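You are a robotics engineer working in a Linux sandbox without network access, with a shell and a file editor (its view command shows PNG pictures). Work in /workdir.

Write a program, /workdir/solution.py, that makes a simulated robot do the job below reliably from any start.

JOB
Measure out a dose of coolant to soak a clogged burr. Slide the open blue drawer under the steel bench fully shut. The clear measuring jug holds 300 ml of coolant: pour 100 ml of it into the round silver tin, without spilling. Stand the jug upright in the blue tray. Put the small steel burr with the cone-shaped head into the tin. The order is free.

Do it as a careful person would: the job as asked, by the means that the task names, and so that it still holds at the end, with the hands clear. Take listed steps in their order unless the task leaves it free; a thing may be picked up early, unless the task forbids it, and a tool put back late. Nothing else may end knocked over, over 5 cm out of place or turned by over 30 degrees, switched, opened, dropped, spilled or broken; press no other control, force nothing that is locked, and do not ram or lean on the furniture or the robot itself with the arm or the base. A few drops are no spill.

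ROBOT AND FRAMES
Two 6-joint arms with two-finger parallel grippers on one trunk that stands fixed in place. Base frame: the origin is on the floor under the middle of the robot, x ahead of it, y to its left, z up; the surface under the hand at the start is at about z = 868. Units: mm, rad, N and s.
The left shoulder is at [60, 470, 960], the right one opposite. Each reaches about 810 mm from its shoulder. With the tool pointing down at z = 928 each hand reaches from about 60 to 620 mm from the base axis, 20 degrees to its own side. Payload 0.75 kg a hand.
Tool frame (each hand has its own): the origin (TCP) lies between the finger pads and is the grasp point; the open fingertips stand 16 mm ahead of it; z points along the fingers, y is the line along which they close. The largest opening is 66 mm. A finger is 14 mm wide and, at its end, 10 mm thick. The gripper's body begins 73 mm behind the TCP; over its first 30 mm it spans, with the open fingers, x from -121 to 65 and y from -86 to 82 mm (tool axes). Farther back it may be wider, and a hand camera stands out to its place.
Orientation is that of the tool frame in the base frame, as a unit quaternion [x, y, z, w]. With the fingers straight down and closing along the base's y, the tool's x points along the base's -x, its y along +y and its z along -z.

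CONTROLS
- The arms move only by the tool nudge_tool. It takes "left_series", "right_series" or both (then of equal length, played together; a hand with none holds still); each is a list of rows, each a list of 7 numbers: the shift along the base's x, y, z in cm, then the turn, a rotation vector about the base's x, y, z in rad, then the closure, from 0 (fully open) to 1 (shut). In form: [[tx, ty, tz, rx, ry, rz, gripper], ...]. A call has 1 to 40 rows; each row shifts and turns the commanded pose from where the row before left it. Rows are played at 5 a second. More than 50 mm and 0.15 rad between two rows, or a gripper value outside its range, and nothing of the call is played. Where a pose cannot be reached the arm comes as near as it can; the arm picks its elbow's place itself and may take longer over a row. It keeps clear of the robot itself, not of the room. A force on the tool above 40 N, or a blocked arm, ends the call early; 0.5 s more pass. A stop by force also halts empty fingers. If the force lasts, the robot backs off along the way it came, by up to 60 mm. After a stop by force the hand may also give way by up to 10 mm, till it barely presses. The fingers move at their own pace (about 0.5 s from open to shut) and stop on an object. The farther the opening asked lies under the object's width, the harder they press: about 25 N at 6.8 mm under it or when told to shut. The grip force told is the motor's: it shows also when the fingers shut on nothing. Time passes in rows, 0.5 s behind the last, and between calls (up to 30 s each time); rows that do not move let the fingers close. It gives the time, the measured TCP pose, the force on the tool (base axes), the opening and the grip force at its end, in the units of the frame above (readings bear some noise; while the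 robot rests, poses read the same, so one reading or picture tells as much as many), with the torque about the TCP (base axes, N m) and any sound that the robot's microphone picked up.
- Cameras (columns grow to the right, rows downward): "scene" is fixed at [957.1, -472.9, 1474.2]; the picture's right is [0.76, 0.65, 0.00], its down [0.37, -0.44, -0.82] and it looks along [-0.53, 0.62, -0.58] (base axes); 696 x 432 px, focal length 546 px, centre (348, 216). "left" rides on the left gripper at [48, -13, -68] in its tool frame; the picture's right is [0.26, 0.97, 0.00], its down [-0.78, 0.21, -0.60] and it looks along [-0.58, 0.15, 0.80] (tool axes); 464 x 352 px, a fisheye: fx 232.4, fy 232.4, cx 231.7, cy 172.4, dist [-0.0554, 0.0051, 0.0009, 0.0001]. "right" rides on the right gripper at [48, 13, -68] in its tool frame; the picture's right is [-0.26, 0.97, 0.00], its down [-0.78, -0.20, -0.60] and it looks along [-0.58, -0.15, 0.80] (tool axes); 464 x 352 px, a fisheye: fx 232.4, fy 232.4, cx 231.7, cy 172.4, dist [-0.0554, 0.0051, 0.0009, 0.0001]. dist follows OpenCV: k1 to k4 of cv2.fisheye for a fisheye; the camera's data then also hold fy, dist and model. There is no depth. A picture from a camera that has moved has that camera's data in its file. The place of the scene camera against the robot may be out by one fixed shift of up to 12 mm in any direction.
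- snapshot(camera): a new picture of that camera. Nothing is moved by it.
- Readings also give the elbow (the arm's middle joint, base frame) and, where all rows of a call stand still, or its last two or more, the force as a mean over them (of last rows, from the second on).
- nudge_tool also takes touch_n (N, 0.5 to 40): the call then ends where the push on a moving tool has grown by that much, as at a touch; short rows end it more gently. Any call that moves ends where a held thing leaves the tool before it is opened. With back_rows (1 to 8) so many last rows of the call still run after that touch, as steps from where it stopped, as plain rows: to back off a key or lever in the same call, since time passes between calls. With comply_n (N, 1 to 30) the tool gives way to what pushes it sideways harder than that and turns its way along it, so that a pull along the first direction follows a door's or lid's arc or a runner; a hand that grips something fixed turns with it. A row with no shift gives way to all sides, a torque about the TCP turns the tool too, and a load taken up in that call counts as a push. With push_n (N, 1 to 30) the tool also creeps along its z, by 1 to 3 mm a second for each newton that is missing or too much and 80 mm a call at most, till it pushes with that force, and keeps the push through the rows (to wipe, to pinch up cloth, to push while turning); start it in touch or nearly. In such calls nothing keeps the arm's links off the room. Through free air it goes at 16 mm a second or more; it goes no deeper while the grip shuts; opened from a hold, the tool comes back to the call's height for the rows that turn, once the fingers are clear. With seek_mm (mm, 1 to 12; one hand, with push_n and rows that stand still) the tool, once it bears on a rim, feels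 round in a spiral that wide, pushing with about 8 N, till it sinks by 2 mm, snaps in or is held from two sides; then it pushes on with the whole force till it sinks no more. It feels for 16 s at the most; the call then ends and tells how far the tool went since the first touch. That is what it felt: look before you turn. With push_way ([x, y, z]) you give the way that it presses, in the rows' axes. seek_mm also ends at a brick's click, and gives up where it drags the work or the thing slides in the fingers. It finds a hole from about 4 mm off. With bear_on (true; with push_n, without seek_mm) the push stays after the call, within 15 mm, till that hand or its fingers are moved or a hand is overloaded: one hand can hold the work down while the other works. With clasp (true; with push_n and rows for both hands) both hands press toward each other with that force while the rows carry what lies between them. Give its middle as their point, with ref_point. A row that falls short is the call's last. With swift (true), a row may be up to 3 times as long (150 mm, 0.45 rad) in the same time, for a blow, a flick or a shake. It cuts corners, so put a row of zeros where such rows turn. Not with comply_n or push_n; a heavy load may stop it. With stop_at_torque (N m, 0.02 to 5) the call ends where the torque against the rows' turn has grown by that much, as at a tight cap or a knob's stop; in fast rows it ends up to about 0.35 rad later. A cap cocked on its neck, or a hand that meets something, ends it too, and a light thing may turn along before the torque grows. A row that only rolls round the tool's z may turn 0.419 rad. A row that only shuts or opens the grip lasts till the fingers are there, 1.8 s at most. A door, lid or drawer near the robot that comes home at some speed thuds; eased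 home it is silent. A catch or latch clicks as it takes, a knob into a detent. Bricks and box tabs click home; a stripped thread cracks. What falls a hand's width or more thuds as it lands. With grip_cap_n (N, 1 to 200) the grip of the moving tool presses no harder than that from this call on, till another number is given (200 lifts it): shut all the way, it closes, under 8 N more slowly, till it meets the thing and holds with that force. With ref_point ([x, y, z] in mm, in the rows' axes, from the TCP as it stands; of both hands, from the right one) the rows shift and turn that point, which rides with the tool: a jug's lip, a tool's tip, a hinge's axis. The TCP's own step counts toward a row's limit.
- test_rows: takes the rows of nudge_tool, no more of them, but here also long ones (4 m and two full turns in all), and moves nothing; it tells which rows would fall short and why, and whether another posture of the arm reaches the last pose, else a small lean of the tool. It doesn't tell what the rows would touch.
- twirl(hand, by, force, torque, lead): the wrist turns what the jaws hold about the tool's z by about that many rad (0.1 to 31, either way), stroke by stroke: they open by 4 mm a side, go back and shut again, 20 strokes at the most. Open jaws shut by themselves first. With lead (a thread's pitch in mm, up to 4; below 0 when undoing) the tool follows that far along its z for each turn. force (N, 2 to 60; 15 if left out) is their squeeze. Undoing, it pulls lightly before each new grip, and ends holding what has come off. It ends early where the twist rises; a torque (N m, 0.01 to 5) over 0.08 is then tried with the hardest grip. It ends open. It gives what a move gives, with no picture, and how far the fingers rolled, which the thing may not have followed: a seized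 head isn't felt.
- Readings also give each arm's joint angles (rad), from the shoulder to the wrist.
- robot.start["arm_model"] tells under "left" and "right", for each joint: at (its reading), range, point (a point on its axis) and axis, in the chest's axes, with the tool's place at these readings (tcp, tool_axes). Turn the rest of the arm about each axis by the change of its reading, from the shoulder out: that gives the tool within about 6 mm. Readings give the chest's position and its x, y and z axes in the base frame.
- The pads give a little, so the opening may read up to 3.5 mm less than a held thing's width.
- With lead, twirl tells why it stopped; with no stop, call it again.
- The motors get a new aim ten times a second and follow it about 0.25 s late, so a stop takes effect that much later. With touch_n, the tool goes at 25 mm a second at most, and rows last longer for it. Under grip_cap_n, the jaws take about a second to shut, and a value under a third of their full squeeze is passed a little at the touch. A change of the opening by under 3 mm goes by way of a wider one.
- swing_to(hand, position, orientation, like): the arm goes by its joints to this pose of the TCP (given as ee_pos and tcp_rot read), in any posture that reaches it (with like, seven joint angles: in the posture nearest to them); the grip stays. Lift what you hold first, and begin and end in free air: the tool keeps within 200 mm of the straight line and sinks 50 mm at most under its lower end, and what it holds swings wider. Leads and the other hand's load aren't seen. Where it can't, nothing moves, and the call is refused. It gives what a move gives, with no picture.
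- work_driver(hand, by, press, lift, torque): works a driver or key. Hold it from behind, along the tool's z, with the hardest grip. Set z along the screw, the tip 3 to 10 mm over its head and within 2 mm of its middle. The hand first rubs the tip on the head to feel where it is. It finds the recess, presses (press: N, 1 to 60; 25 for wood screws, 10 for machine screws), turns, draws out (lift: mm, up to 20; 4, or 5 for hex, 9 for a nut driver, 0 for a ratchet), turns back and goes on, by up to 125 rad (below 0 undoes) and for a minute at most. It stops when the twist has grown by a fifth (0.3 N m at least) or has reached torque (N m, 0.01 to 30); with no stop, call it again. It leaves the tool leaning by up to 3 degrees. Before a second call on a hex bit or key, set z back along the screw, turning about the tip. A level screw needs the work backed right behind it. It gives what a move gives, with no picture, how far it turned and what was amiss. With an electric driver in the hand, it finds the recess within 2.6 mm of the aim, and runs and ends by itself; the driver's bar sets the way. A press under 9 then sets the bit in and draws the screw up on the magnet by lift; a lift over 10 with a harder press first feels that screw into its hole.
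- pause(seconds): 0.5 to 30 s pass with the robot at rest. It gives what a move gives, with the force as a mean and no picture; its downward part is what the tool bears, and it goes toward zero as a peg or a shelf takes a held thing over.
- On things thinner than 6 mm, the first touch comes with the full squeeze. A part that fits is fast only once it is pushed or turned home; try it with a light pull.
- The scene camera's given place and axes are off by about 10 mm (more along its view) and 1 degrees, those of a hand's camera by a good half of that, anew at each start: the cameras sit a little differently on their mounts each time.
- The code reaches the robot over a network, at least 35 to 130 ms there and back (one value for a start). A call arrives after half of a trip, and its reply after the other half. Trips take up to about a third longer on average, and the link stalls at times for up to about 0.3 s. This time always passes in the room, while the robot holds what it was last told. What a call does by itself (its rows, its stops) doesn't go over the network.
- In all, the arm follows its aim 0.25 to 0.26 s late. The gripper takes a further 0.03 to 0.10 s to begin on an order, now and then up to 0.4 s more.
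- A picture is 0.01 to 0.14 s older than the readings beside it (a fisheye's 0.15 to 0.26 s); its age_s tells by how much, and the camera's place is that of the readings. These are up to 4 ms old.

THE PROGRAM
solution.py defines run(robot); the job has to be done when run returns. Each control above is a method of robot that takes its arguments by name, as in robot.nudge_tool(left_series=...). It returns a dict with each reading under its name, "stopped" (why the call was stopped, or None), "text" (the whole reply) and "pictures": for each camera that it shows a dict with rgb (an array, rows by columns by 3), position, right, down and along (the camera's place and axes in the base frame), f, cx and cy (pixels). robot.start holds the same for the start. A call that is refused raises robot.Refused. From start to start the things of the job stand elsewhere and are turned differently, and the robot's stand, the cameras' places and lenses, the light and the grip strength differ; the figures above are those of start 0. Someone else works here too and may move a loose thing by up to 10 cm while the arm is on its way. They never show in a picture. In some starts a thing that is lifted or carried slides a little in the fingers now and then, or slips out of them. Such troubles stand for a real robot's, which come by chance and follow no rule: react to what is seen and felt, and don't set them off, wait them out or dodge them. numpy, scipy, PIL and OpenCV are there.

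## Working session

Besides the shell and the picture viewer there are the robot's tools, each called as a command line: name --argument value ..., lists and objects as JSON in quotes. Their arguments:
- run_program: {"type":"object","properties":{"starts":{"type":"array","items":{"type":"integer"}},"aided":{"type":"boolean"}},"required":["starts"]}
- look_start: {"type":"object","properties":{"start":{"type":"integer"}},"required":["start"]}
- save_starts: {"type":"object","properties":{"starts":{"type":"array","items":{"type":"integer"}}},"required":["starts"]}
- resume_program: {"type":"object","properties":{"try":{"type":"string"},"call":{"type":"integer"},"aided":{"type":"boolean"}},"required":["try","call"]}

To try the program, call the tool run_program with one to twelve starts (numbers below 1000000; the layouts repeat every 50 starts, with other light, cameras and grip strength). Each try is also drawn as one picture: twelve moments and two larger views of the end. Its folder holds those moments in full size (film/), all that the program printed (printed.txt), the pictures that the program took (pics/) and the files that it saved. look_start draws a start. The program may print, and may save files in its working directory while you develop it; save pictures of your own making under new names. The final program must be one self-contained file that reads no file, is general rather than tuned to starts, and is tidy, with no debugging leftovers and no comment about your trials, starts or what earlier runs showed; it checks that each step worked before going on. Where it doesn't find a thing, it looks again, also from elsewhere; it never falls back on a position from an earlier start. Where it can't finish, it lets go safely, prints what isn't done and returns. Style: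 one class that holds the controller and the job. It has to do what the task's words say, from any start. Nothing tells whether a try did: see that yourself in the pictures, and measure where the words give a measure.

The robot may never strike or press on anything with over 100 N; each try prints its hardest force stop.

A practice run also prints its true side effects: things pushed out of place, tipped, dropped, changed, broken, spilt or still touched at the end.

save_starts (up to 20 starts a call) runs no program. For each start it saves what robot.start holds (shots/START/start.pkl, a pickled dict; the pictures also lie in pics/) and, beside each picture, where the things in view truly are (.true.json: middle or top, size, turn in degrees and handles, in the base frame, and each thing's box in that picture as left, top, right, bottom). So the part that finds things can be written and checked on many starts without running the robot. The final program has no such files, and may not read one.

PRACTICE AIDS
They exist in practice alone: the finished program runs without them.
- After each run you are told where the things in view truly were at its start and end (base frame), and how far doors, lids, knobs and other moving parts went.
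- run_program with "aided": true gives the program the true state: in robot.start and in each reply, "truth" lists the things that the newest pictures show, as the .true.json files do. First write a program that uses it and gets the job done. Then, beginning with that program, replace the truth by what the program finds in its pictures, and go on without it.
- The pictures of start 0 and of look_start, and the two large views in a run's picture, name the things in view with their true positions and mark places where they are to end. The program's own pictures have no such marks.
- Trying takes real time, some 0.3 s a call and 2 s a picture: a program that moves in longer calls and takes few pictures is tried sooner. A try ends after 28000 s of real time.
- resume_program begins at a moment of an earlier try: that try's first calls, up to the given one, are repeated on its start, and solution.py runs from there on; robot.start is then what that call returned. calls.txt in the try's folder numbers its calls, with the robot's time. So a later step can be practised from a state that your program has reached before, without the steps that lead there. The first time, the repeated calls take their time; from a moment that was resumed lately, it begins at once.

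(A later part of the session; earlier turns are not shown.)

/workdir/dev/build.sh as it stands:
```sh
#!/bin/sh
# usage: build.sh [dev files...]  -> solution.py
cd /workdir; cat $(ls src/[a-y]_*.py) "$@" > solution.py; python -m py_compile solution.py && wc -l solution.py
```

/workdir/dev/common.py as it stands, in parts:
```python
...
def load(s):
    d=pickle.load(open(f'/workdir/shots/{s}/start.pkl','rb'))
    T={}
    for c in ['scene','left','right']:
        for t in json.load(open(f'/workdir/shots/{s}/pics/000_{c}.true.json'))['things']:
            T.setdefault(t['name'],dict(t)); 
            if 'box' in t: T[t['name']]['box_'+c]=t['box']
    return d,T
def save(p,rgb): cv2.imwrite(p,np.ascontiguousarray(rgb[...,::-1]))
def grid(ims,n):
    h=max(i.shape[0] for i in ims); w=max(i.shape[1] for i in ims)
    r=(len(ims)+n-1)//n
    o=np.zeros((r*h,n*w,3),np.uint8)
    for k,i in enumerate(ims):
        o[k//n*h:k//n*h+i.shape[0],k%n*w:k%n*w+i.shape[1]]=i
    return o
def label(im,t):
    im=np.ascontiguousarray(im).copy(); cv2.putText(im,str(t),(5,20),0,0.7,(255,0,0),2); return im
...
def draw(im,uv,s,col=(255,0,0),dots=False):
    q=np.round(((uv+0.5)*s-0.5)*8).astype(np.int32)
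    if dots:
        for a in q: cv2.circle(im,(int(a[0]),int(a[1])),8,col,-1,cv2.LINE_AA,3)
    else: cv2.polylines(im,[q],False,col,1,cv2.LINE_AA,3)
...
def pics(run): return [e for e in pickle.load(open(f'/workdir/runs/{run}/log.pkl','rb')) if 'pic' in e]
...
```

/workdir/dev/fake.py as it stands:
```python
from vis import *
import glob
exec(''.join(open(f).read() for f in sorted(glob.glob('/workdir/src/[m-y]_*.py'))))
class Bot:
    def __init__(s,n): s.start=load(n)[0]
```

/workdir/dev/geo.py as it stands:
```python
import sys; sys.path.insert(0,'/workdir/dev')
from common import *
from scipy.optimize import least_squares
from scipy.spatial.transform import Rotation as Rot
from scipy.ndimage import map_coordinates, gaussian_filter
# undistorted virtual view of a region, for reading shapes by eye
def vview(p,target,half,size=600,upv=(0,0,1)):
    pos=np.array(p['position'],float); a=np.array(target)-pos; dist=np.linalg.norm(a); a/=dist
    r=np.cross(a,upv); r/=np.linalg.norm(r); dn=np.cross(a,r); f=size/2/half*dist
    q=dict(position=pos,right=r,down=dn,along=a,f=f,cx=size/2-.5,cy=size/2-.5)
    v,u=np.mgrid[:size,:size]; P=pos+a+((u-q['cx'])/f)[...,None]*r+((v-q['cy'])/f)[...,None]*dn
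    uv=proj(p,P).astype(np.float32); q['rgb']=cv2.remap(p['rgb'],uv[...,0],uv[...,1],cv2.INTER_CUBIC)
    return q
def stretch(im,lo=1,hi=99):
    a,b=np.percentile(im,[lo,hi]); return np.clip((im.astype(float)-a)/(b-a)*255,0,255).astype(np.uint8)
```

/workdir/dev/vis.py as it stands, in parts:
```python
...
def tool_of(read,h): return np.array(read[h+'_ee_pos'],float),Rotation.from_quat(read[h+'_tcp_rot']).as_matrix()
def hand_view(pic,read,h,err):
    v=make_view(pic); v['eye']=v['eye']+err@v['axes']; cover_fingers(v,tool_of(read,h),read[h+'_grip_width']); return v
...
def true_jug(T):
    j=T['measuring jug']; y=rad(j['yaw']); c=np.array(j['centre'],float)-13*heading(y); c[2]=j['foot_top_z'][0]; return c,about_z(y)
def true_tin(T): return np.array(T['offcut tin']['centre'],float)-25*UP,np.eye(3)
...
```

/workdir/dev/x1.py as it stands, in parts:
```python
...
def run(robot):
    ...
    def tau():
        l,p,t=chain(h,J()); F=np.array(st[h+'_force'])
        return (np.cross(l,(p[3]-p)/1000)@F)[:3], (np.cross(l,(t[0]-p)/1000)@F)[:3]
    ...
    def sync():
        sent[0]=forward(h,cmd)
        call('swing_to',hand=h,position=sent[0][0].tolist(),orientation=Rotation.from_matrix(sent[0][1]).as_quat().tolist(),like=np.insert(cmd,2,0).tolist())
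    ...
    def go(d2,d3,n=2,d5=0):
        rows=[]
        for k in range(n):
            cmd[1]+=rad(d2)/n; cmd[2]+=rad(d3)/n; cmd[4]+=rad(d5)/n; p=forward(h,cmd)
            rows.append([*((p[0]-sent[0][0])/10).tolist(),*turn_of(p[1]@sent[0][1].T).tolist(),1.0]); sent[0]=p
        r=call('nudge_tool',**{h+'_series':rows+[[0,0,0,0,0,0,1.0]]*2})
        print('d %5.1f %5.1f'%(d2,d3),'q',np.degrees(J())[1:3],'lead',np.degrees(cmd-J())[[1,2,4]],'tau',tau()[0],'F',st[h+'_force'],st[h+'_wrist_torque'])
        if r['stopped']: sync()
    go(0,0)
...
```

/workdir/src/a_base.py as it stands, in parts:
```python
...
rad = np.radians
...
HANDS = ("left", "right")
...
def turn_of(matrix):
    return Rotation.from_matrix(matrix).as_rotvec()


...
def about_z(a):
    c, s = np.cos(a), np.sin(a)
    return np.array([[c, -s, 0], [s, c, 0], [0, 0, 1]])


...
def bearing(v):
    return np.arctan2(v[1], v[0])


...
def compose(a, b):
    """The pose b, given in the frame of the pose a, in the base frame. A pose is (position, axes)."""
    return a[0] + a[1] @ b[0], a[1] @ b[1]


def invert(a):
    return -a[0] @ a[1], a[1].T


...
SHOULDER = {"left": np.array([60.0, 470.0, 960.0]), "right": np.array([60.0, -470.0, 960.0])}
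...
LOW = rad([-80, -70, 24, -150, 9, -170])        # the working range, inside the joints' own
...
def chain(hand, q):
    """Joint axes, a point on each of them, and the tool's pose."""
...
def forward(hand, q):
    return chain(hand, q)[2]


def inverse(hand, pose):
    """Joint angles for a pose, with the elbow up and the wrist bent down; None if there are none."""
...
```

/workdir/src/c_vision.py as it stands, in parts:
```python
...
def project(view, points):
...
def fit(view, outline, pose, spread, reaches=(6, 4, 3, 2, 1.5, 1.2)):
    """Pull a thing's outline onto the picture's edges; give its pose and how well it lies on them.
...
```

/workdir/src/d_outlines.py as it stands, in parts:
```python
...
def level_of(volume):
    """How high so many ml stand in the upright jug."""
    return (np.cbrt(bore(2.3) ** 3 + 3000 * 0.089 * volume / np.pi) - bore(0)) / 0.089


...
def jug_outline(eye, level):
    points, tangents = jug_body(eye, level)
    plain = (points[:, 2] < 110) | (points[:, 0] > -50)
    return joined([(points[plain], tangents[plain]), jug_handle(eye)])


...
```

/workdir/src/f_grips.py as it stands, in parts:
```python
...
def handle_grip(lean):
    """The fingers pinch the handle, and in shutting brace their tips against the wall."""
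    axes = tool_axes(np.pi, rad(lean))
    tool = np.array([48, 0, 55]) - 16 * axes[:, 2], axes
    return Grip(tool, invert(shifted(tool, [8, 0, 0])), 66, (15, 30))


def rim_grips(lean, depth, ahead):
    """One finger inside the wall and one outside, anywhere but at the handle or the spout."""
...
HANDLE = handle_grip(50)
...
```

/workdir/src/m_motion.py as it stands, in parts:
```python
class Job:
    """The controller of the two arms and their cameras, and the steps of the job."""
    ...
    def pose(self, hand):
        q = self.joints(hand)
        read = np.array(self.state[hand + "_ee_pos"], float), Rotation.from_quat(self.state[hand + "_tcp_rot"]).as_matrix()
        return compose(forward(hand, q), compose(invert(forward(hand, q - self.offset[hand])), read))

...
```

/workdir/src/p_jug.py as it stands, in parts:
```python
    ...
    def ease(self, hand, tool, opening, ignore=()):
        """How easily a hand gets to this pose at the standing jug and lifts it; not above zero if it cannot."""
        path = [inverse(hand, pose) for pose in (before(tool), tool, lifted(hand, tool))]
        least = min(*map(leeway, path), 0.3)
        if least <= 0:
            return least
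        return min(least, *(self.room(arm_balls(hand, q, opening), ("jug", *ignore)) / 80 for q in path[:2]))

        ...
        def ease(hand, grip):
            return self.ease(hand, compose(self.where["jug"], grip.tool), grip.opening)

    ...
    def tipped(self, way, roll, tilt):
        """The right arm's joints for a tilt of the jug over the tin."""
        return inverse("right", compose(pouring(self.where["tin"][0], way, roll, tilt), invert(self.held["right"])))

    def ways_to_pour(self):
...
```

View /workdir/runs/017_start10/film.png

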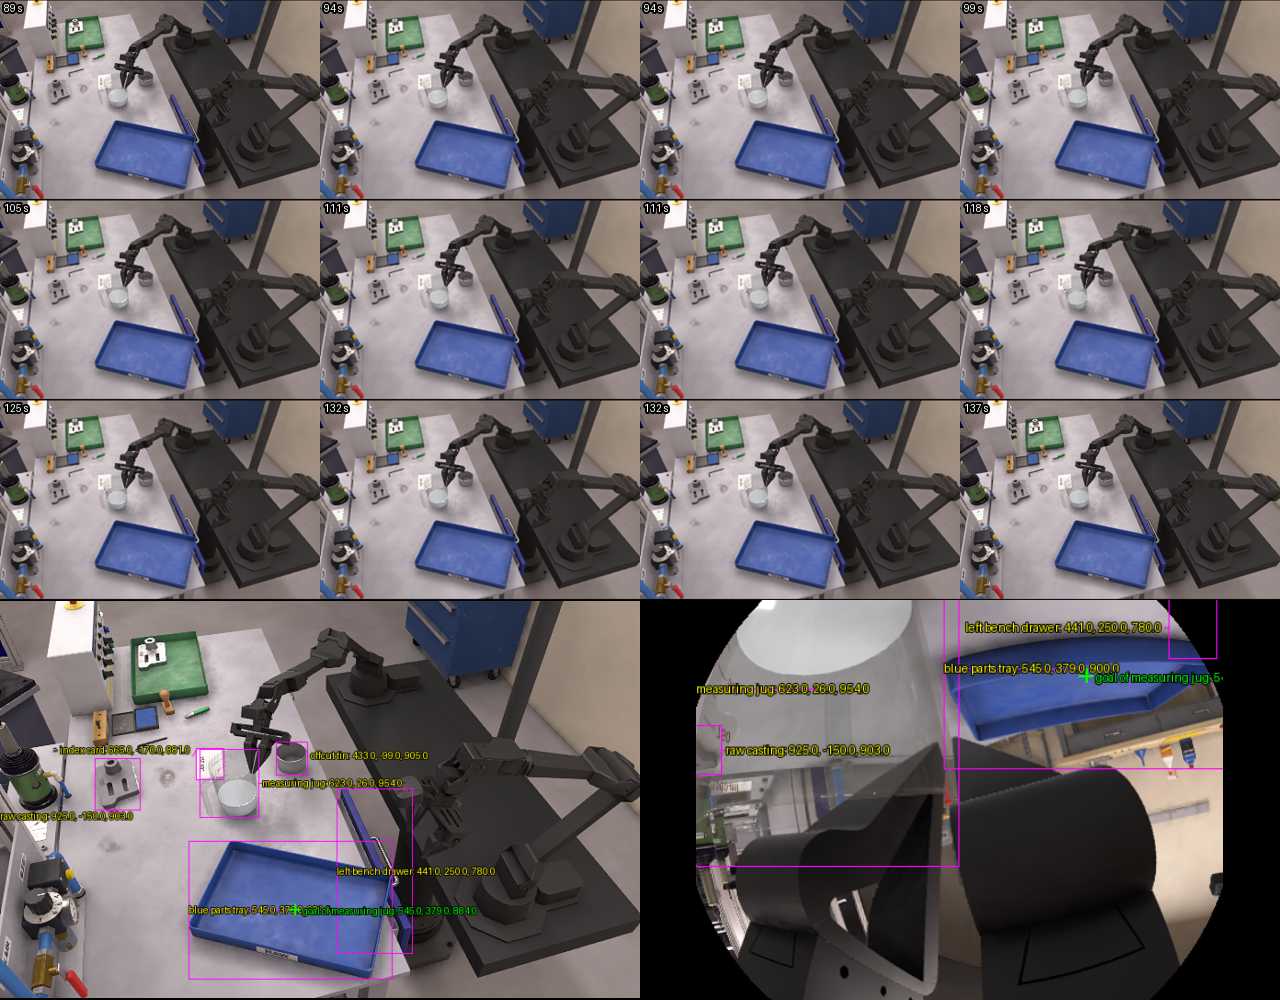

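```bash
cd /workdir; python - <<'E'
s=open('dev/x1.py').read()
s=s.replace(",1.0]); sent[0]=p",",G[0]]); sent[0]=p").replace("[[0,0,0,0,0,0,1.0]]*2","[[0,0,0,0,0,0,G[0]]]*2").replace("    def go(","    G=[0.5]\n    def go(")
s=s.replace("if r['stopped']: sync()","if r['stopped']: cmd[:]=J(); cmd[1]-=rad(1.3); sync()")
s=s[:s.index("    go(0,0)")]+'''    go(0,0)
    for k in range(7): go(-0.5,-0.2,d5=0.3)
    go(-10,-1,12,0)
    for k in range(9): go(0.5,0.2)
    for k in range(9): go(-0.5,-0.2)
    for k in range(5): go(0,0.3)
'''
open('dev/x1.py','w').write(s)
E
dev/build.sh dev/x1.py
```

```text
1430 solution.py
```

resume_program --try "015_start10" --call 34 --aided true

```text
start 10: the program ran to its end; ended at 137 s after 33 calls; force stops 0; side effects: none; picture: runs/018_start10/film.png
truly, at the start (base frame, mm): left bench drawer middle [441.0, 250.0, 780.0], slid to 60.0 (shut 0.0, open 360.0); measuring jug middle [622.0, 3.0, 952.0], turned 12.0 degrees; offcut tin middle [433.0, -99.0, 905.0], turned -2.0 degrees; raw tray top [545.0, 379.0, 884.0], turned 149.0 degrees; cone burr middle [463.0, -250.0, 885.0], turned -90.0 degrees; blue parts tray middle [545.0, 379.0, 900.0], turned 149.0 degrees; hex key middle [390.0, 120.0, 751.0], turned -90.0 degrees
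truly, at the end (base frame, mm): left bench drawer middle [441.0, 250.0, 780.0], slid to 60.0 (shut 0.0, open 360.0); measuring jug middle [635.0, 31.0, 952.0], turned 27.0 degrees; offcut tin middle [433.0, -99.0, 905.0], turned -2.0 degrees; raw tray top [545.0, 379.0, 884.0], turned 149.0 degrees; cone burr middle [463.0, -250.0, 885.0], turned -90.0 degrees; blue parts tray middle [545.0, 379.0, 900.0], turned 149.0 degrees; index card middle [665.0, -170.0, 881.0], turned -96.0 degrees
truly, parts that move: left bench drawer slides from 0 (shut) to 360 (open) mm: 60 at the start, 60 to 60 on the way, 60 at the end
q [37.7 32.6] lead [-0.89 -0.92  0.21] tau [ 0.11 -0.67  1.06] F [-16.6, -14.3, -11.6] [0.25, -0.15, -0.02]
d   0.5   0.2 q [37.82 32.77] lead [-0.51 -0.9  -0.08] tau [ 0.62 -1.07  1.07] F [-19.8, -15.8, -12.7] [0.36, -0.25, -0.11]
d   0.5   0.2 q [37.99 33.17] lead [-0.18 -1.1   0.32] tau [ 0.15 -2.11  0.18] F [-15.3, -13.1, -7.5] [0.2, -0.07, -0.03]
d   0.5   0.2 q [38.79 33.  ] lead [-0.48 -0.73  0.21] tau [-0.02 -2.14  0.27] F [-16.5, -14.6, -8.2] [0.12, -0.19, -0.08]
d   0.5   0.2 q [39.08 33.  ] lead [-0.27 -0.53  0.09] tau [-0.37 -2.77 -1.73] F [2.9, 1.6, 7.1] [-0.24, 0.17, 0.08]
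d   0.5   0.2 q [39.82 33.4 ] lead [-0.51 -0.73  0.21] tau [-0.13 -1.85  0.9 ] F [-21.6, -19.4, -11.9] [0.38, -0.25, -0.1]
d   0.5   0.2 q [40.51 32.89] lead [-0.7  -0.01 -0.36] tau [ 0.71 -2.36 -0.58] F [-9.2, -6.3, -1.3] [-0.13, 0.0, -0.03]
d  -0.5  -0.2 q [40.51 33.  ] lead [-1.2  -0.33 -0.19] tau [-0.44 -0.1  -0.07] F [0.7, -0.5, 0.3] [-0.07, 0.15, 0.08]
d  -0.5  -0.2 q [40.51 32.37] lead [-1.7   0.1  -0.59] tau [-0.17  0.81  0.34] F [1.4, 0.8, -0.7] [-0.17, 0.06, -0.01]
d  -0.5  -0.2 q [40.51 33.  ] lead [-2.2  -0.73 -0.08] tau [-0.38  2.23  0.38] F [10.2, 8.0, 2.5] [-0.13, 0.17, 0.08]
d  -0.5  -0.2 q [40.51 32.49] lead [-2.7  -0.41 -0.36] tau [-0.87  3.7   0.03] F [24.7, 19.5, 9.5] [-0.29, 0.43, 0.17]
d  -0.5  -0.2 q [39.99 32.6 ] lead [-2.69 -0.72 -0.08] tau [-0.31  4.21  1.83] F [5.9, 4.4, -4.1] [0.14, -0.13, -0.07]
d  -0.5  -0.2 q [39.59 31.91] lead [-2.79 -0.24 -0.36] tau [-0.32  3.02  1.9 ] F [-2.6, -3.1, -8.0] [0.37, -0.22, -0.06]
d  -0.5  -0.2 q [39.08 31.8 ] lead [-2.77 -0.32 -0.19] tau [0.32 3.52 2.09] F [-2.4, -1.3, -8.3] [0.34, -0.28, -0.11]
d  -0.5  -0.2 q [38.9  31.28] lead [-3.1  -0.01 -0.48] tau [-0.53  4.09  1.26] F [12.7, 9.8, 1.3] [-0.17, 0.0, 0.0]
d  -0.5  -0.2 q [38.27 31.  ] lead [-2.97  0.08 -0.71] tau [0.11 3.83 2.22] F [-1.7, -1.2, -8.7] [0.34, -0.23, -0.07]
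d   0.0   0.3 q [37.82 31.91] lead [-2.51 -0.54 -0.31] tau [-0.22  3.92  0.07] F [25.0, 21.4, 11.9] [-0.43, 0.25, 0.09]
d   0.0   0.3 q [37.7 31.8] lead [-2.39 -0.12 -0.36] tau [-0.17  2.46  1.61] F [-2.9, -3.0, -7.3] [0.27, -0.2, -0.03]
d   0.0   0.3 q [37.7  32.31] lead [-2.39 -0.34 -0.08] tau [-0.73  3.33 -0.14] F [23.9, 19.1, 11.6] [-0.42, 0.21, 0.13]
d   0.0   0.3 q [37.7  32.72] lead [-2.39 -0.44  0.09] tau [-0.51  2.56  0.11] F [15.6, 12.4, 6.7] [-0.15, -0.09, 0.02]
d   0.0   0.3 q [37.59 32.77] lead [-2.28 -0.2  -0.19] tau [-0.47  3.05  0.81] F [10.6, 8.1, 1.9] [0.12, -0.06, -0.01]
```

```bash
cd /workdir; cat runs/018_start10/printed.txt | cut -c1-130
```

```text
d   0.0   0.0 q [50.31 33.8 ] lead [-1.5  -0.33 -0.17] tau [-0.42 -0.65 -0.59] F [3.5, 2.1, 2.4] [-0.18, 0.1, 0.02]
d  -0.5  -0.2 q [50.31 33.58] lead [-2.   -0.3  -0.39] tau [0.3  1.82 1.48] F [-6.8, -5.3, -5.9] [0.29, -0.34, -0.13]
d  -0.5  -0.2 q [50.31 33.12] lead [-2.5  -0.04 -0.49] tau [0.17 2.45 1.47] F [-2.5, -1.8, -5.3] [0.28, -0.24, -0.13]
d  -0.5  -0.2 q [50.31 32.89] lead [-3.   -0.01 -0.36] tau [-0.01  3.1   0.2 ] F [18.0, 15.8, 2.2] [-0.17, 0.04, 0.02]
d  -0.5  -0.2 q [50.19 32.6 ] lead [-3.39  0.08 -0.58] tau [-0.39  4.66  2.04] F [5.6, 4.0, -6.0] [0.31, -0.23, -0.1]
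d  -0.5  -0.2 q [49.62 32.37] lead [-3.31  0.1  -0.56] tau [-0.04  4.59  0.55] F [23.9, 20.9, 2.6] [-0.23, 0.09, 0.03]
d  -0.5  -0.2 q [48.82 32.6 ] lead [-3.01 -0.32 -0.38] tau [-0.41  4.29  0.13] F [27.5, 23.2, 5.0] [-0.35, 0.24, 0.13]
d  -0.5  -0.2 q [48.19 32.6 ] lead [-2.88 -0.52 -0.08] tau [-0.23  3.97 -0.01] F [26.9, 23.1, 5.8] [-0.42, 0.27, 0.12]
d -10.0  -1.0 q [37.87 31.91] lead [-2.57 -0.84  0.04] tau [-0.86  3.73  1.12] F [12.1, 8.4, 1.4] [-0.05, 0.2, 0.1]
d   0.5   0.2 q [37.82 33.12] lead [-2.01 -1.84  0.72] tau [-0.37  3.82 -0.08] F [25.1, 21.1, 11.6] [-0.39, 0.28, 0.04]
d   0.5   0.2 q [37.7  33.29] lead [-1.39 -1.81  0.72] tau [-0.33  2.32  1.06] F [2.9, 1.7, -2.6] [0.24, -0.14, -0.05]
d   0.5   0.2 q [37.7 32.6] lead [-0.89 -0.92  0.21] tau [ 0.11 -0.67  1.06] F [-16.6, -14.3, -11.6] [0.25, -0.15, -0.02]
d   0.5   0.2 q [37.82 32.77] lead [-0.51 -0.9  -0.08] tau [ 0.62 -1.07  1.07] F [-19.8, -15.8, -12.7] [0.36, -0.25, -0.11]
d   0.5   0.2 q [37.99 33.17] lead [-0.18 -1.1   0.32] tau [ 0.15 -2.11  0.18] F [-15.3, -13.1, -7.5] [0.2, -0.07, -0.03]
d   0.5   0.2 q [38.79 33.  ] lead [-0.48 -0.73  0.21] tau [-0.02 -2.14  0.27] F [-16.5, -14.6, -8.2] [0.12, -0.19, -0.08]
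d   0.5   0.2 q [39.08 33.  ] lead [-0.27 -0.53  0.09] tau [-0.37 -2.77 -1.73] F [2.9, 1.6, 7.1] [-0.24, 0.17, 0.08]
d   0.5   0.2 q [39.82 33.4 ] lead [-0.51 -0.73  0.21] tau [-0.13 -1.85  0.9 ] F [-21.6, -19.4, -11.9] [0.38, -0.25, -0.1]
d   0.5   0.2 q [40.51 32.89] lead [-0.7  -0.01 -0.36] tau [ 0.71 -2.36 -0.58] F [-9.2, -6.3, -1.3] [-0.13, 0.0, -0.03]
d  -0.5  -0.2 q [40.51 33.  ] lead [-1.2  -0.33 -0.19] tau [-0.44 -0.1  -0.07] F [0.7, -0.5, 0.3] [-0.07, 0.15, 0.08]
d  -0.5  -0.2 q [40.51 32.37] lead [-1.7   0.1  -0.59] tau [-0.17  0.81  0.34] F [1.4, 0.8, -0.7] [-0.17, 0.06, -0.01]
d  -0.5  -0.2 q [40.51 33.  ] lead [-2.2  -0.73 -0.08] tau [-0.38  2.23  0.38] F [10.2, 8.0, 2.5] [-0.13, 0.17, 0.08]
d  -0.5  -0.2 q [40.51 32.49] lead [-2.7  -0.41 -0.36] tau [-0.87  3.7   0.03] F [24.7, 19.5, 9.5] [-0.29, 0.43, 0.17]
d  -0.5  -0.2 q [39.99 32.6 ] lead [-2.69 -0.72 -0.08] tau [-0.31  4.21  1.83] F [5.9, 4.4, -4.1] [0.14, -0.13, -0.07]
d  -0.5  -0.2 q [39.59 31.91] lead [-2.79 -0.24 -0.36] tau [-0.32  3.02  1.9 ] F [-2.6, -3.1, -8.0] [0.37, -0.22, -0.06]
d  -0.5  -0.2 q [39.08 31.8 ] lead [-2.77 -0.32 -0.19] tau [0.32 3.52 2.09] F [-2.4, -1.3, -8.3] [0.34, -0.28, -0.11]
d  -0.5  -0.2 q [38.9  31.28] lead [-3.1  -0.01 -0.48] tau [-0.53  4.09  1.26] F [12.7, 9.8, 1.3] [-0.17, 0.0, 0.0]
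d  -0.5  -0.2 q [38.27 31.  ] lead [-2.97  0.08 -0.71] tau [0.11 3.83 2.22] F [-1.7, -1.2, -8.7] [0.34, -0.23, -0.07]
d   0.0   0.3 q [37.82 31.91] lead [-2.51 -0.54 -0.31] tau [-0.22  3.92  0.07] F [25.0, 21.4, 11.9] [-0.43, 0.25, 0.09]
d   0.0   0.3 q [37.7 31.8] lead [-2.39 -0.12 -0.36] tau [-0.17  2.46  1.61] F [-2.9, -3.0, -7.3] [0.27, -0.2, -0.03]
d   0.0   0.3 q [37.7  32.31] lead [-2.39 -0.34 -0.08] tau [-0.73  3.33 -0.14] F [23.9, 19.1, 11.6] [-0.42, 0.21, 0.13]
d   0.0   0.3 q [37.7  32.72] lead [-2.39 -0.44  0.09] tau [-0.51  2.56  0.11] F [15.6, 12.4, 6.7] [-0.15, -0.09, 0.02]
d   0.0   0.3 q [37.59 32.77] lead [-2.28 -0.2  -0.19] tau [-0.47  3.05  0.81] F [10.6, 8.1, 1.9] [0.12, -0.06, -0.01]
```

```bash
cd /workdir/dev; cat > g4.py <<'E'
from fake import *
LOW[2]=rad(20)
for n in range(40):
    d,T=load(n); j=Job(Bot(n)); r=T['raw tray']
    j.where=dict(bench=(np.array([T['left bench drawer']['handles'][0][0]+95,0,880.]),np.eye(3)),tin=true_tin(T),jug=true_jug(T),tray=(np.array([*r['top'][:2],880.]),about_z(rad(r['yaw']))))
    j.pose=lambda h:forward(h,j.aim[h]); j.width=lambda h:20
    def best(G):
        o=[]
        for h in HANDS:
            b=0
            for g in G:
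                tool=compose(j.where['jug'],g.tool); q=inverse(h,tool)
                if q is not None and j.ease(h,tool,g.opening)>0.02: b=max(b,np.degrees(q[2]))
            o.append('%3.0f'%b if b else '  -')
        return ''.join(o)
    s=[best(G) for G in ([HANDLE],[handle_grip(60)],[handle_grip(68)],rim_grips(45,33,26),rim_grips(55,18,26),rim_grips(60,12,26))]
    j.held['right']=HANDLE.held; m,(way,roll)=max(j.ways_to_pour(),key=lambda p:p[0]); Q=np.degrees([j.tipped(way,roll,t) for t in (40,50,60,68)])
    print('%2d'%n,j.where['jug'][0][:2].round(),'%4.0f'%T['measuring jug']['yaw'],'|'.join(s),'| tin %.0f'%np.linalg.norm((j.where['tin'][0]-SHOULDER['right'])[:2]),'%d/%d'%(np.degrees(way-bearing(j.where['tin'][0]-SHOULDER['right'])),round(np.degrees(roll))),Q[:,1].round(),Q[:,2].round())
E
python g4.py
```

```text
 0 [560.  27.]  180  65 41| 72 51| 76 56| 54 28| 66 49| 71 56 | tin 577 74/16 [27. 26. 26. 28.] [54. 56. 57. 52.]
 1 [616. -96.]   -2   -  -|  -  -|  -  -|  - 53|  - 65|  - 70 | tin 409 75/0 [10.  8.  7.  7.] [79. 82. 85. 82.]
 2 [415. -57.]   66  54  -| 59  -| 62  -| 68 95| 77103| 82106 | tin 528 75/8 [25. 24. 24. 25.] [56. 59. 60. 56.]
 3 [ 646. -119.]  135   -  -| 24  -|  -  -|  - 46|  - 60|  - 65 | tin 515 75/4 [27. 26. 25. 27.] [53. 56. 58. 53.]
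 4 [595. -95.]  157  28 44| 47 50| 55 53|  - 61|  - 71|  - 76 | tin 495 75/0 [27. 26. 25. 26.] [53. 56. 58. 54.]
 5 [534. -49.] -163   - 92|  - 98|  -102| 30 68| 50 78| 56 82 | tin 478 75/0 [23. 22. 21. 22.] [59. 62. 64. 61.]
 6 [651. -42.]   -9   -  -|  -  -|  -  -|  -  -|  - 31|  - 41 | tin 567 75/16 [25. 24. 24. 26.] [58. 60. 61. 57.]
 7 [577. -33.] -167   - 77|  - 84|  - 89|  - 50| 38 62| 47 67 | tin 496 75/0 [27. 26. 25. 27.] [52. 55. 58. 53.]
 8 [526. -46.]  -15   -  -|  -  -|  -  -| 37 70| 54 79| 60 83 | tin 540 75/8 [28. 27. 27. 28.] [52. 54. 56. 51.]
 9 [658. -67.]    5   -  -|  -  -|  -  -|  -  -|  - 38|  - 47 | tin 585 74/20 [24. 24. 24. 26.] [59. 61. 62. 57.]
10 [609.   0.]   12   -  -|  -  -|  -  -|  -  -| 37 37| 46 46 | tin 526 75/8 [25. 23. 23. 25.] [57. 59. 61. 57.]
11 [585. -98.]   20   -  -|  -  -|  -  -|  - 65|  - 75|  - 79 | tin 525 75/8 [25. 23. 23. 24.] [57. 60. 62. 57.]
12 [528. -63.]  171  49 72| 58 77| 63 80|  - 73| 46 82| 53 86 | tin 551 75/12 [26. 25. 25. 26.] [56. 58. 59. 55.]
13 [ 700. -115.]   -5   -  -|  -  -|  -  -|  -  -|  - 28|  - 40 | tin 579 75/16 [28. 27. 27. 29.] [53. 55. 56. 51.]
14 [406. -88.]   77  66  -| 72  -| 75  -| 59103| 70109| 75112 | tin 506 74/4 [25. 23. 23. 24.] [57. 59. 61. 57.]
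15 [564. -85.]  168  27 68| 44 73| 51 76|  - 68|  - 78|  - 82 | tin 443 75/0 [16. 14. 14. 14.] [70. 73. 75. 72.]
16 [570. -42.]   19   -  -|  -  -|  -  -|  - 55| 37 67| 46 72 | tin 475 75/0 [23. 21. 20. 21.] [60. 63. 65. 62.]
17 [466. -24.]  115  95  -|102  -|107  -| 66 79| 76 87| 80 91 | tin 438 75/0 [15. 13. 12. 13.] [72. 74. 77. 74.]
18 [487.  38.]  161  98  -|104  -|107  -| 77 56| 86 67| 90 72 | tin 514 75/4 [27. 25. 25. 26.] [53. 56. 58. 54.]
19 [644. -17.]  -90   -  -|  -  -|  -  -|  -  -|  -  -|  - 34 | tin 570 75/16 [25. 24. 25. 26.] [57. 59. 60. 56.]
20 [487. -47.]  -97   - 90|  - 96|  - 99| 53 80| 65 88| 70 92 | tin 546 74/12 [25. 23. 24. 25.] [58. 60. 61. 57.]
21 [492.  -3.]  175  74 63| 80 68| 83 71| 66 67| 76 77| 80 81 | tin 466 74/0 [21. 19. 18. 19.] [63. 66. 68. 65.]
22 [545. -36.]  150  76  -| 84  -| 89  -| 33 61| 51 72| 58 77 | tin 500 75/0 [29. 27. 26. 28.] [51. 53. 56. 51.]
23 [437. -61.]  163  76 75| 82 77| 86 78| 62 92| 72100| 76103 | tin 545 75/12 [24. 23. 23. 25.] [58. 60. 62. 57.]
24 [652. -42.]  -85   -  -|  -  -|  -  -|  -  -|  - 30|  - 41 | tin 524 75/8 [24. 23. 23. 24.] [58. 60. 62. 58.]
25 [501. -65.]  155  72 54| 80 57| 85 58| 39 80| 55 89| 61 92 | tin 514 75/4 [27. 25. 25. 26.] [53. 56. 58. 54.]
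26 [537. -54.]   99  59  -| 67  -|  -  -| 22 69| 47 78| 54 82 | tin 543 75/12 [24. 23. 23. 24.] [59. 61. 62. 58.]
27 [ 448. -121.]   -2   -  -|  -  -|  -  -| 26101| 48108| 55111 | tin 505 75/4 [25. 23. 23. 24.] [57. 60. 62. 57.]
28 [512. -65.] -176   - 89| 29 94| 36 98| 33 78| 51 86| 58 90 | tin 586 75/20 [24. 24. 24. 26.] [59. 61. 62. 57.]
29 [493. -51.]   89  63  -| 70  -| 74  -| 49 79| 62 88| 67 91 | tin 591 75/20 [25. 25. 25. 27.] [57. 59. 60. 55.]
30 [542. -55.]  136  76  -|  -  -|  -  -|  - 67| 44 76| 52 80 | tin 553 75/12 [26. 25. 25. 27.] [55. 57. 59. 54.]
31 [463. -32.]   22   -  -|  -  -|  -  -| 64 81| 74 90| 78 93 | tin 539 75/8 [28. 27. 26. 28.] [52. 54. 56. 51.]
32 [ 529. -113.] -175   - 98|  -104|  -107|  - 83|  - 91| 23 95 | tin 590 75/20 [25. 25. 25. 27.] [58. 59. 60. 55.]
33 [568. -75.]  177   - 75|  - 81| 33 84|  - 65|  - 75| 28 79 | tin 504 75/0 [29. 28. 27. 29.] [49. 52. 54. 50.]
34 [ 487. -153.]    9   -  -|  -  -|  -  -|  - 99|  -106|  -109 | tin 420 74/0 [12. 10.  9.  9.] [77. 79. 82. 79.]
35 [ 541. -104.] -178   - 92|  - 97|  -101|  - 78|  - 87| 22 91 | tin 501 75/0 [29. 27. 26. 28.] [50. 53. 56. 51.]
36 [704. -87.]  173   -  -|  - 39|  - 47|  -  -|  -  -|  -  - | tin 506 74/4 [25. 23. 23. 24.] [57. 59. 61. 57.]
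37 [593. -56.]  164  44 40| 56 48| 62 52|  - 50|  - 63|  - 68 | tin 486 75/0 [25. 23. 23. 24.] [57. 59. 62. 58.]
38 [471. -55.]    5   -  -|  -  -|  -  -| 55 85| 66 92| 71 96 | tin 529 74/8 [25. 24. 24. 25.] [56. 58. 60. 56.]
39 [448. -42.]   71  54  -|  -  -|  -  -| 65 87| 75 94| 79 98 | tin 526 74/8 [25. 23. 23. 25.] [57. 59. 61. 57.]
```

```bash
cd /workdir/dev; cat > x3.py <<'E'
from vis import *
import glob
for f in sorted(glob.glob('/workdir/runs/01[1-5]*/log.pkl')):
    run=f.split('/')[3]; o=[]
    for e in pics(run):
        r=e['read']
        for h in HANDS:
            q=np.delete(r[h+'_joint angles'],2); F=np.array(r[h+'_force']); loaded=e.get('held',{}).get(h) is not None
            if np.linalg.norm(F)>(17 if loaded else 21):
                l,p,t=chain(h,q); tau=np.cross(l,(p[3]-p)/1000)@F; s='%s%d:%d(%.1f)'%('L' if loaded else 'u',np.degrees(q[2]),np.linalg.norm(F),tau[1]-2*tau[2])
                if not o or o[-1][:3]!=s[:3]: o.append(s)
    print(run,*o)
E
python x3.py
```

```text
011_start7 u69:21(4.9) u59:22(-5.5) u81:23(-7.4)
012_start25 u62:23(-6.1) u52:27(-5.7) u58:24(-6.0) u50:26(-5.3) u57:24(-5.8) u43:26(-4.4) u38:29(-4.1) u50:28(5.8) u38:28(-4.0)
012_start26 u49:28(-5.7) u60:24(-6.3) u31:29(-3.1) u43:26(-4.4) u42:25(-4.3) u75:21(6.9) u64:22(-6.2) u57:23(-5.4) u38:29(-4.3) u75:21(6.6) u50:31(6.4) u36:30(-4.0) u37:32(-4.4)
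013_start3 u48:25(-4.8) u60:26(6.3) u58:23(5.4) u55:24(-5.6)
013_start8 u46:29(-5.5) u48:35(6.6) u75:21(6.6) u58:22(-5.3)
014_start7 u51:24(-5.1) u73:22(6.6) L78:22(6.0) u54:24(-5.5) L60:27(6.5) L61:20(-5.3) L60:20(-5.1) L59:25(-6.2) L58:22(-5.5) L57:25(-6.2) L56:26(-6.2) L48:26(5.0) u58:22(-5.5) u55:21(-4.8) u51:30(6.3) L75:25(7.2) u65:24(6.6) u49:27(-5.5) u63:21(5.6) u68:22(6.5) u47:27(-5.2) u68:21(-6.1) u47:26(-5.1)
014_start8 u47:29(-5.5) u75:21(6.7) u40:31(-4.8) u55:30(6.6) u53:24(5.2) L36:30(-4.0) L39:38(-5.6) u59:22(-5.6) u54:24(-5.4) u34:32(-3.9) L37:18(-2.4) L46:31(-5.8) u53:27(-6.0) u49:33(6.5) L78:26(7.8) u68:22(-6.6) u67:22(-6.5)
015_start1 u52:22(-4.7) u53:21(-4.6) L53:21(-4.7) L63:21(-5.7) L84:20(5.7) u55:21(-4.8) L85:17(5.2) L83:20(-7.2) L84:19(-7.1) L80:19(-6.7)
015_start10 u53:27(5.9) u61:21(-5.3) u46:27(-5.0)
015_start7 u57:21(-5.1) u64:21(-5.6) u62:23(-6.0) u63:21(-5.6) L77:24(6.5) u52:25(-5.3) L62:17(3.8) L61:25(-6.5) L60:20(-5.1) L61:22(-5.9) L58:25(-6.3) L63:29(7.1) u58:22(-5.4)
015_start8 u61:24(-6.2) u62:22(-5.9) L42:31(-5.0)
```

```bash
cd /workdir/dev; grep -h "DIP\|WAY" ../runs/015_start7/trace.txt ../runs/015_start1/trace.txt | cut -c1-150; cat > x4.py <<'E'
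from vis import *
for run in ('015_start7','015_start1','014_start7'):
    P=pics(run); print(run,[(k,e['cam'][0],e['tag'][:6]) for k,e in enumerate(P) if e['cam']=='right' or k>len(P)-9])
P=pics('015_start7'); ims=[label(e['pic']['rgb'],'%d %s'%(k,e['tag'])) for k,e in enumerate(P) if e['cam']=='right' and e['held']['right'] is not None]
P=pics('015_start1'); ims+=[label(e['pic']['rgb'],'%d %s'%(k,e['tag'])) for k,e in enumerate(P) if e['cam']=='right' and e['held']['right'] is not None][-5:]
save('/tmp/a.png',grid(ims[:9],3))
E
python x4.py
```

```text
 38  75.1 WAY 104.27154339930279 4.0
 55 111.9 DIP 57.5 got 57.8 true 62 flow 27.3 rest [37.1 36.1 36.3]
 66 125.4 DIP 59.4 got 59.1 true 64 flow 73.8 rest [78.9 72.7 73.5]
 77 138.8 DIP 60.3 got 60.5 true 65 flow 106.3 rest [109.  100.3 101.6]
 63 120.3 WAY 105.16897886342205 0.0
 78 148.3 DIP 57.0 got 57.0 true 58 flow 0.0 rest [0 0 0]
 89 161.9 DIP 59.0 got 59.0 true 60 flow 0.0 rest [0 0 0]
100 175.4 DIP 61.0 got 61.1 true 62 flow 21.9 rest [31.3 31.6 31.6]
111 188.9 DIP 62.9 got 62.9 true 64 flow 70.9 rest [75.6 68.7 69.6]
120 200.5 DIP 64.0 got 63.9 true 65 flow 94.4 rest [99.  91.1]
129 212.1 DIP 64.3 got 64.2 true 65 flow 109.1 rest [110.8 103.2]
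015_start7 [(0, 'r', 'survey'), (1, 'r', 'survey'), (2, 'r', 'survey'), (3, 'r', 'survey'), (10, 'r', 'survey'), (11, 'r', 'take_j'), (12, 'r', 'take_j'), (14, 'r', 'pour'), (27, 'r', 'rest'), (28, 'r', 'rest'), (29, 'r', 'stand_'), (34, 'l', 'put_ju'), (35, 'l', 'take_j'), (36, 'l', 'take_j'), (37, 'l', 'take_j'), (38, 'l', 'put_ju'), (39, 'l', 'put_ju'), (40, 'l', 'put_ju'), (41, 's', 'put_ju')]
015_start1 [(0, 'r', 'survey'), (1, 'r', 'survey'), (2, 'r', 'survey'), (9, 'r', 'survey'), (10, 'r', 'take_j'), (11, 'r', 'take_j'), (12, 'r', 'stand_'), (13, 'r', 'put_ju'), (14, 'r', 'take_j'), (15, 'r', 'take_j'), (17, 'r', 'pour'), (39, 'l', 'rest'), (40, 'r', 'rest'), (41, 'r', 'rest'), (42, 'r', 'stow_j'), (43, 'l', 'put_ju'), (44, 'l', 'put_ju'), (45, 'l', 'put_ju'), (46, 's', 'put_ju')]
014_start7 [(0, 'r', 'survey'), (1, 'r', 'survey'), (2, 'r', 'survey'), (3, 'r', 'survey'), (15, 'r', 'put_bu'), (16, 'r', 'put_bu'), (17, 'r', 'take_b'), (18, 'r', 'drop_b'), (19, 'r', 'drop_b'), (20, 'r', 'drop_b'), (21, 'r', 'pour_d'), (22, 'r', 'take_j'), (23, 'r', 'take_j'), (58, 'r', 'stand_'), (77, 'l', 'stow_j'), (78, 'l', 'stow_j'), (79, 'l', 'stow_j'), (80, 'l', 'stow_j'), (81, 'l', 'stow_j'), (82, 'l', 'stow_j'), (83, 'l', 'stow_j'), (84, 'l', 'stow_j')]
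```

View /tmp/a.png

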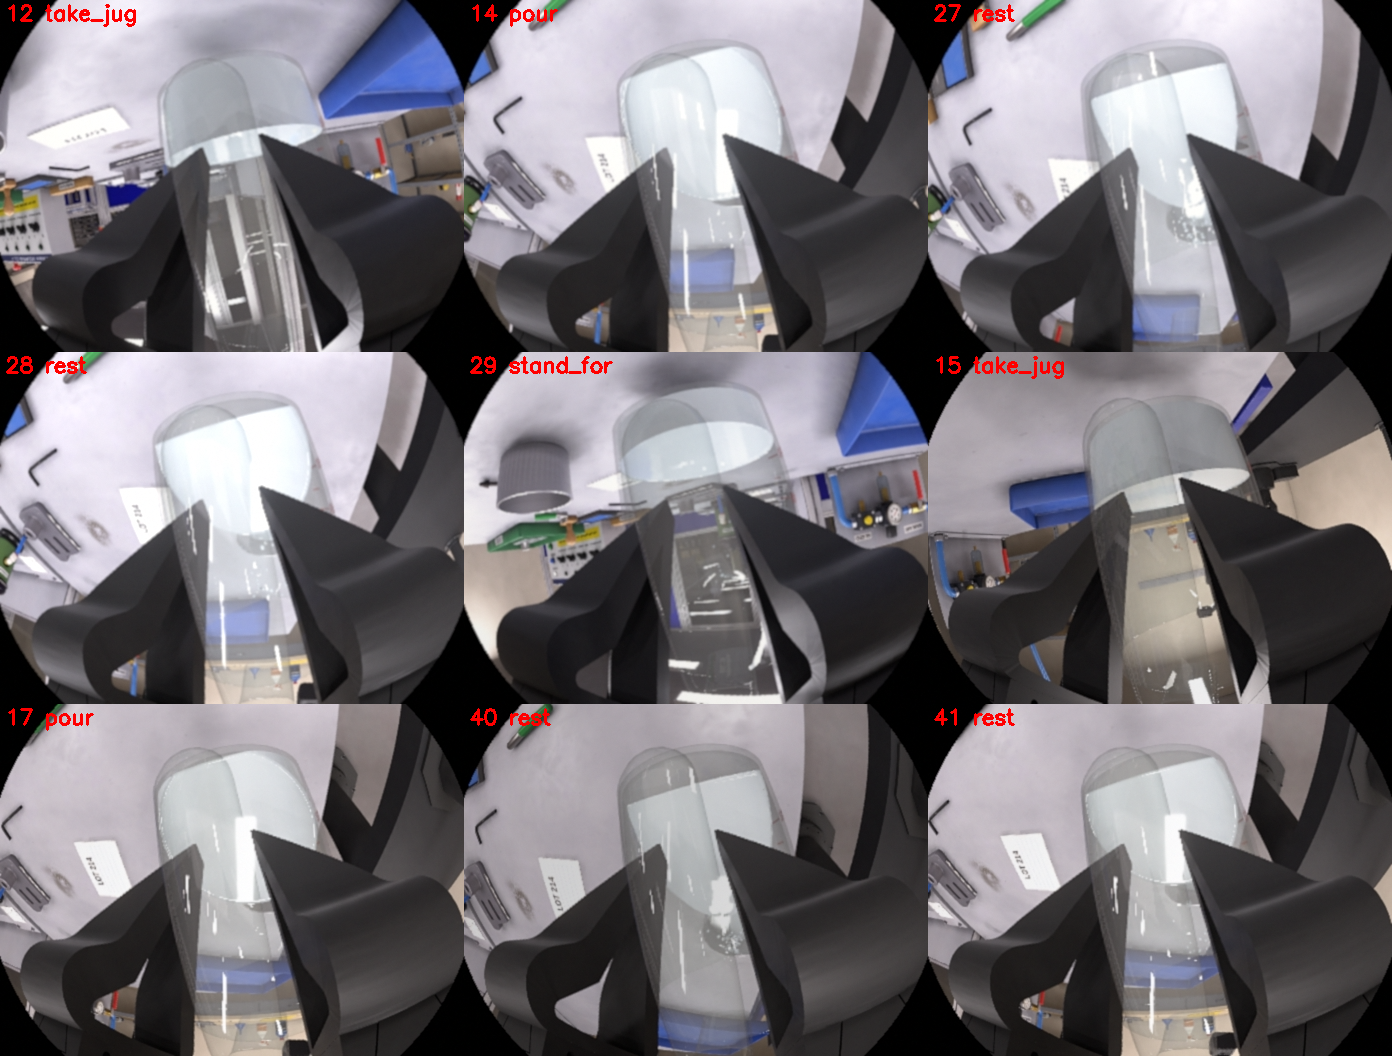

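```bash
cd /workdir/dev; cat > x5.py <<'E'
from vis import *
def tview(e,h='right'):
    """view in the tool frame"""
    r=e['read']; v=hand_view(e['pic'],r,h,e['mount'][h]); t=tool_of(r,h)
    v['eye']=(v['eye']-t[0])@t[1]; v['axes']=v['axes']@t[1]; return v
def over(v,outline,pose,s=3,box=(120,20,350,230),txt=''):
    im=up(v['rgb'],s); P,T=outline((v['eye']-pose[0])@pose[1]); draw(im,project(v,pose[0]+P@pose[1].T),s,(255,0,0),True)
    return label(im[box[1]*s:box[3]*s,box[0]*s:box[2]*s],txt)
if __name__=='__main__':
    ims=[]
    for run,k in (('015_start1',15),('015_start1',40),('015_start7',12),('015_start7',29)):
        e=pics(run)[k]; v=tview(e); lv=level_of(300 if k<16 else 200)
        o=lambda eye:jug_outline(eye,lv); pose,sc=fit(v,o,HANDLE.held,np.array([8,8,8,.08,.08,.08]),(10,6,4,3,2,1.5))
        print(v['eye'],sc,invert(pose)[0],np.degrees(turn_of(pose[1]@HANDLE.held[1].T)),(v['eye']-pose[0])@pose[1])
        ims.append(over(v,o,pose))
    save('/tmp/a.png',grid(ims,2))
E
python x5.py
```

```text
[ 45.1  14.6 -61. ] 0.3515030475001173 [69.1  1.4 63.9] [-1.2  1.4 -1.6] [144.3 -15.7  66.9]
[ 43.8  14.3 -61.1] 0.17728347840029976 [70.  -0.1 66.7] [0.4 1.6 0.5] [145.3 -13.6  70.3]
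[ 48.9  12.  -59.7] 0.31652945266329086 [71.  -0.9 65.9] [-0.9  0.  -0.8] [147.9 -14.4  66.7]
[ 48.8  11.2 -59.8] 0.10331974889919215 [66.1 -0.8 63. ] [-1.4  0.9  0.6] [143.2 -12.9  62.5]
```

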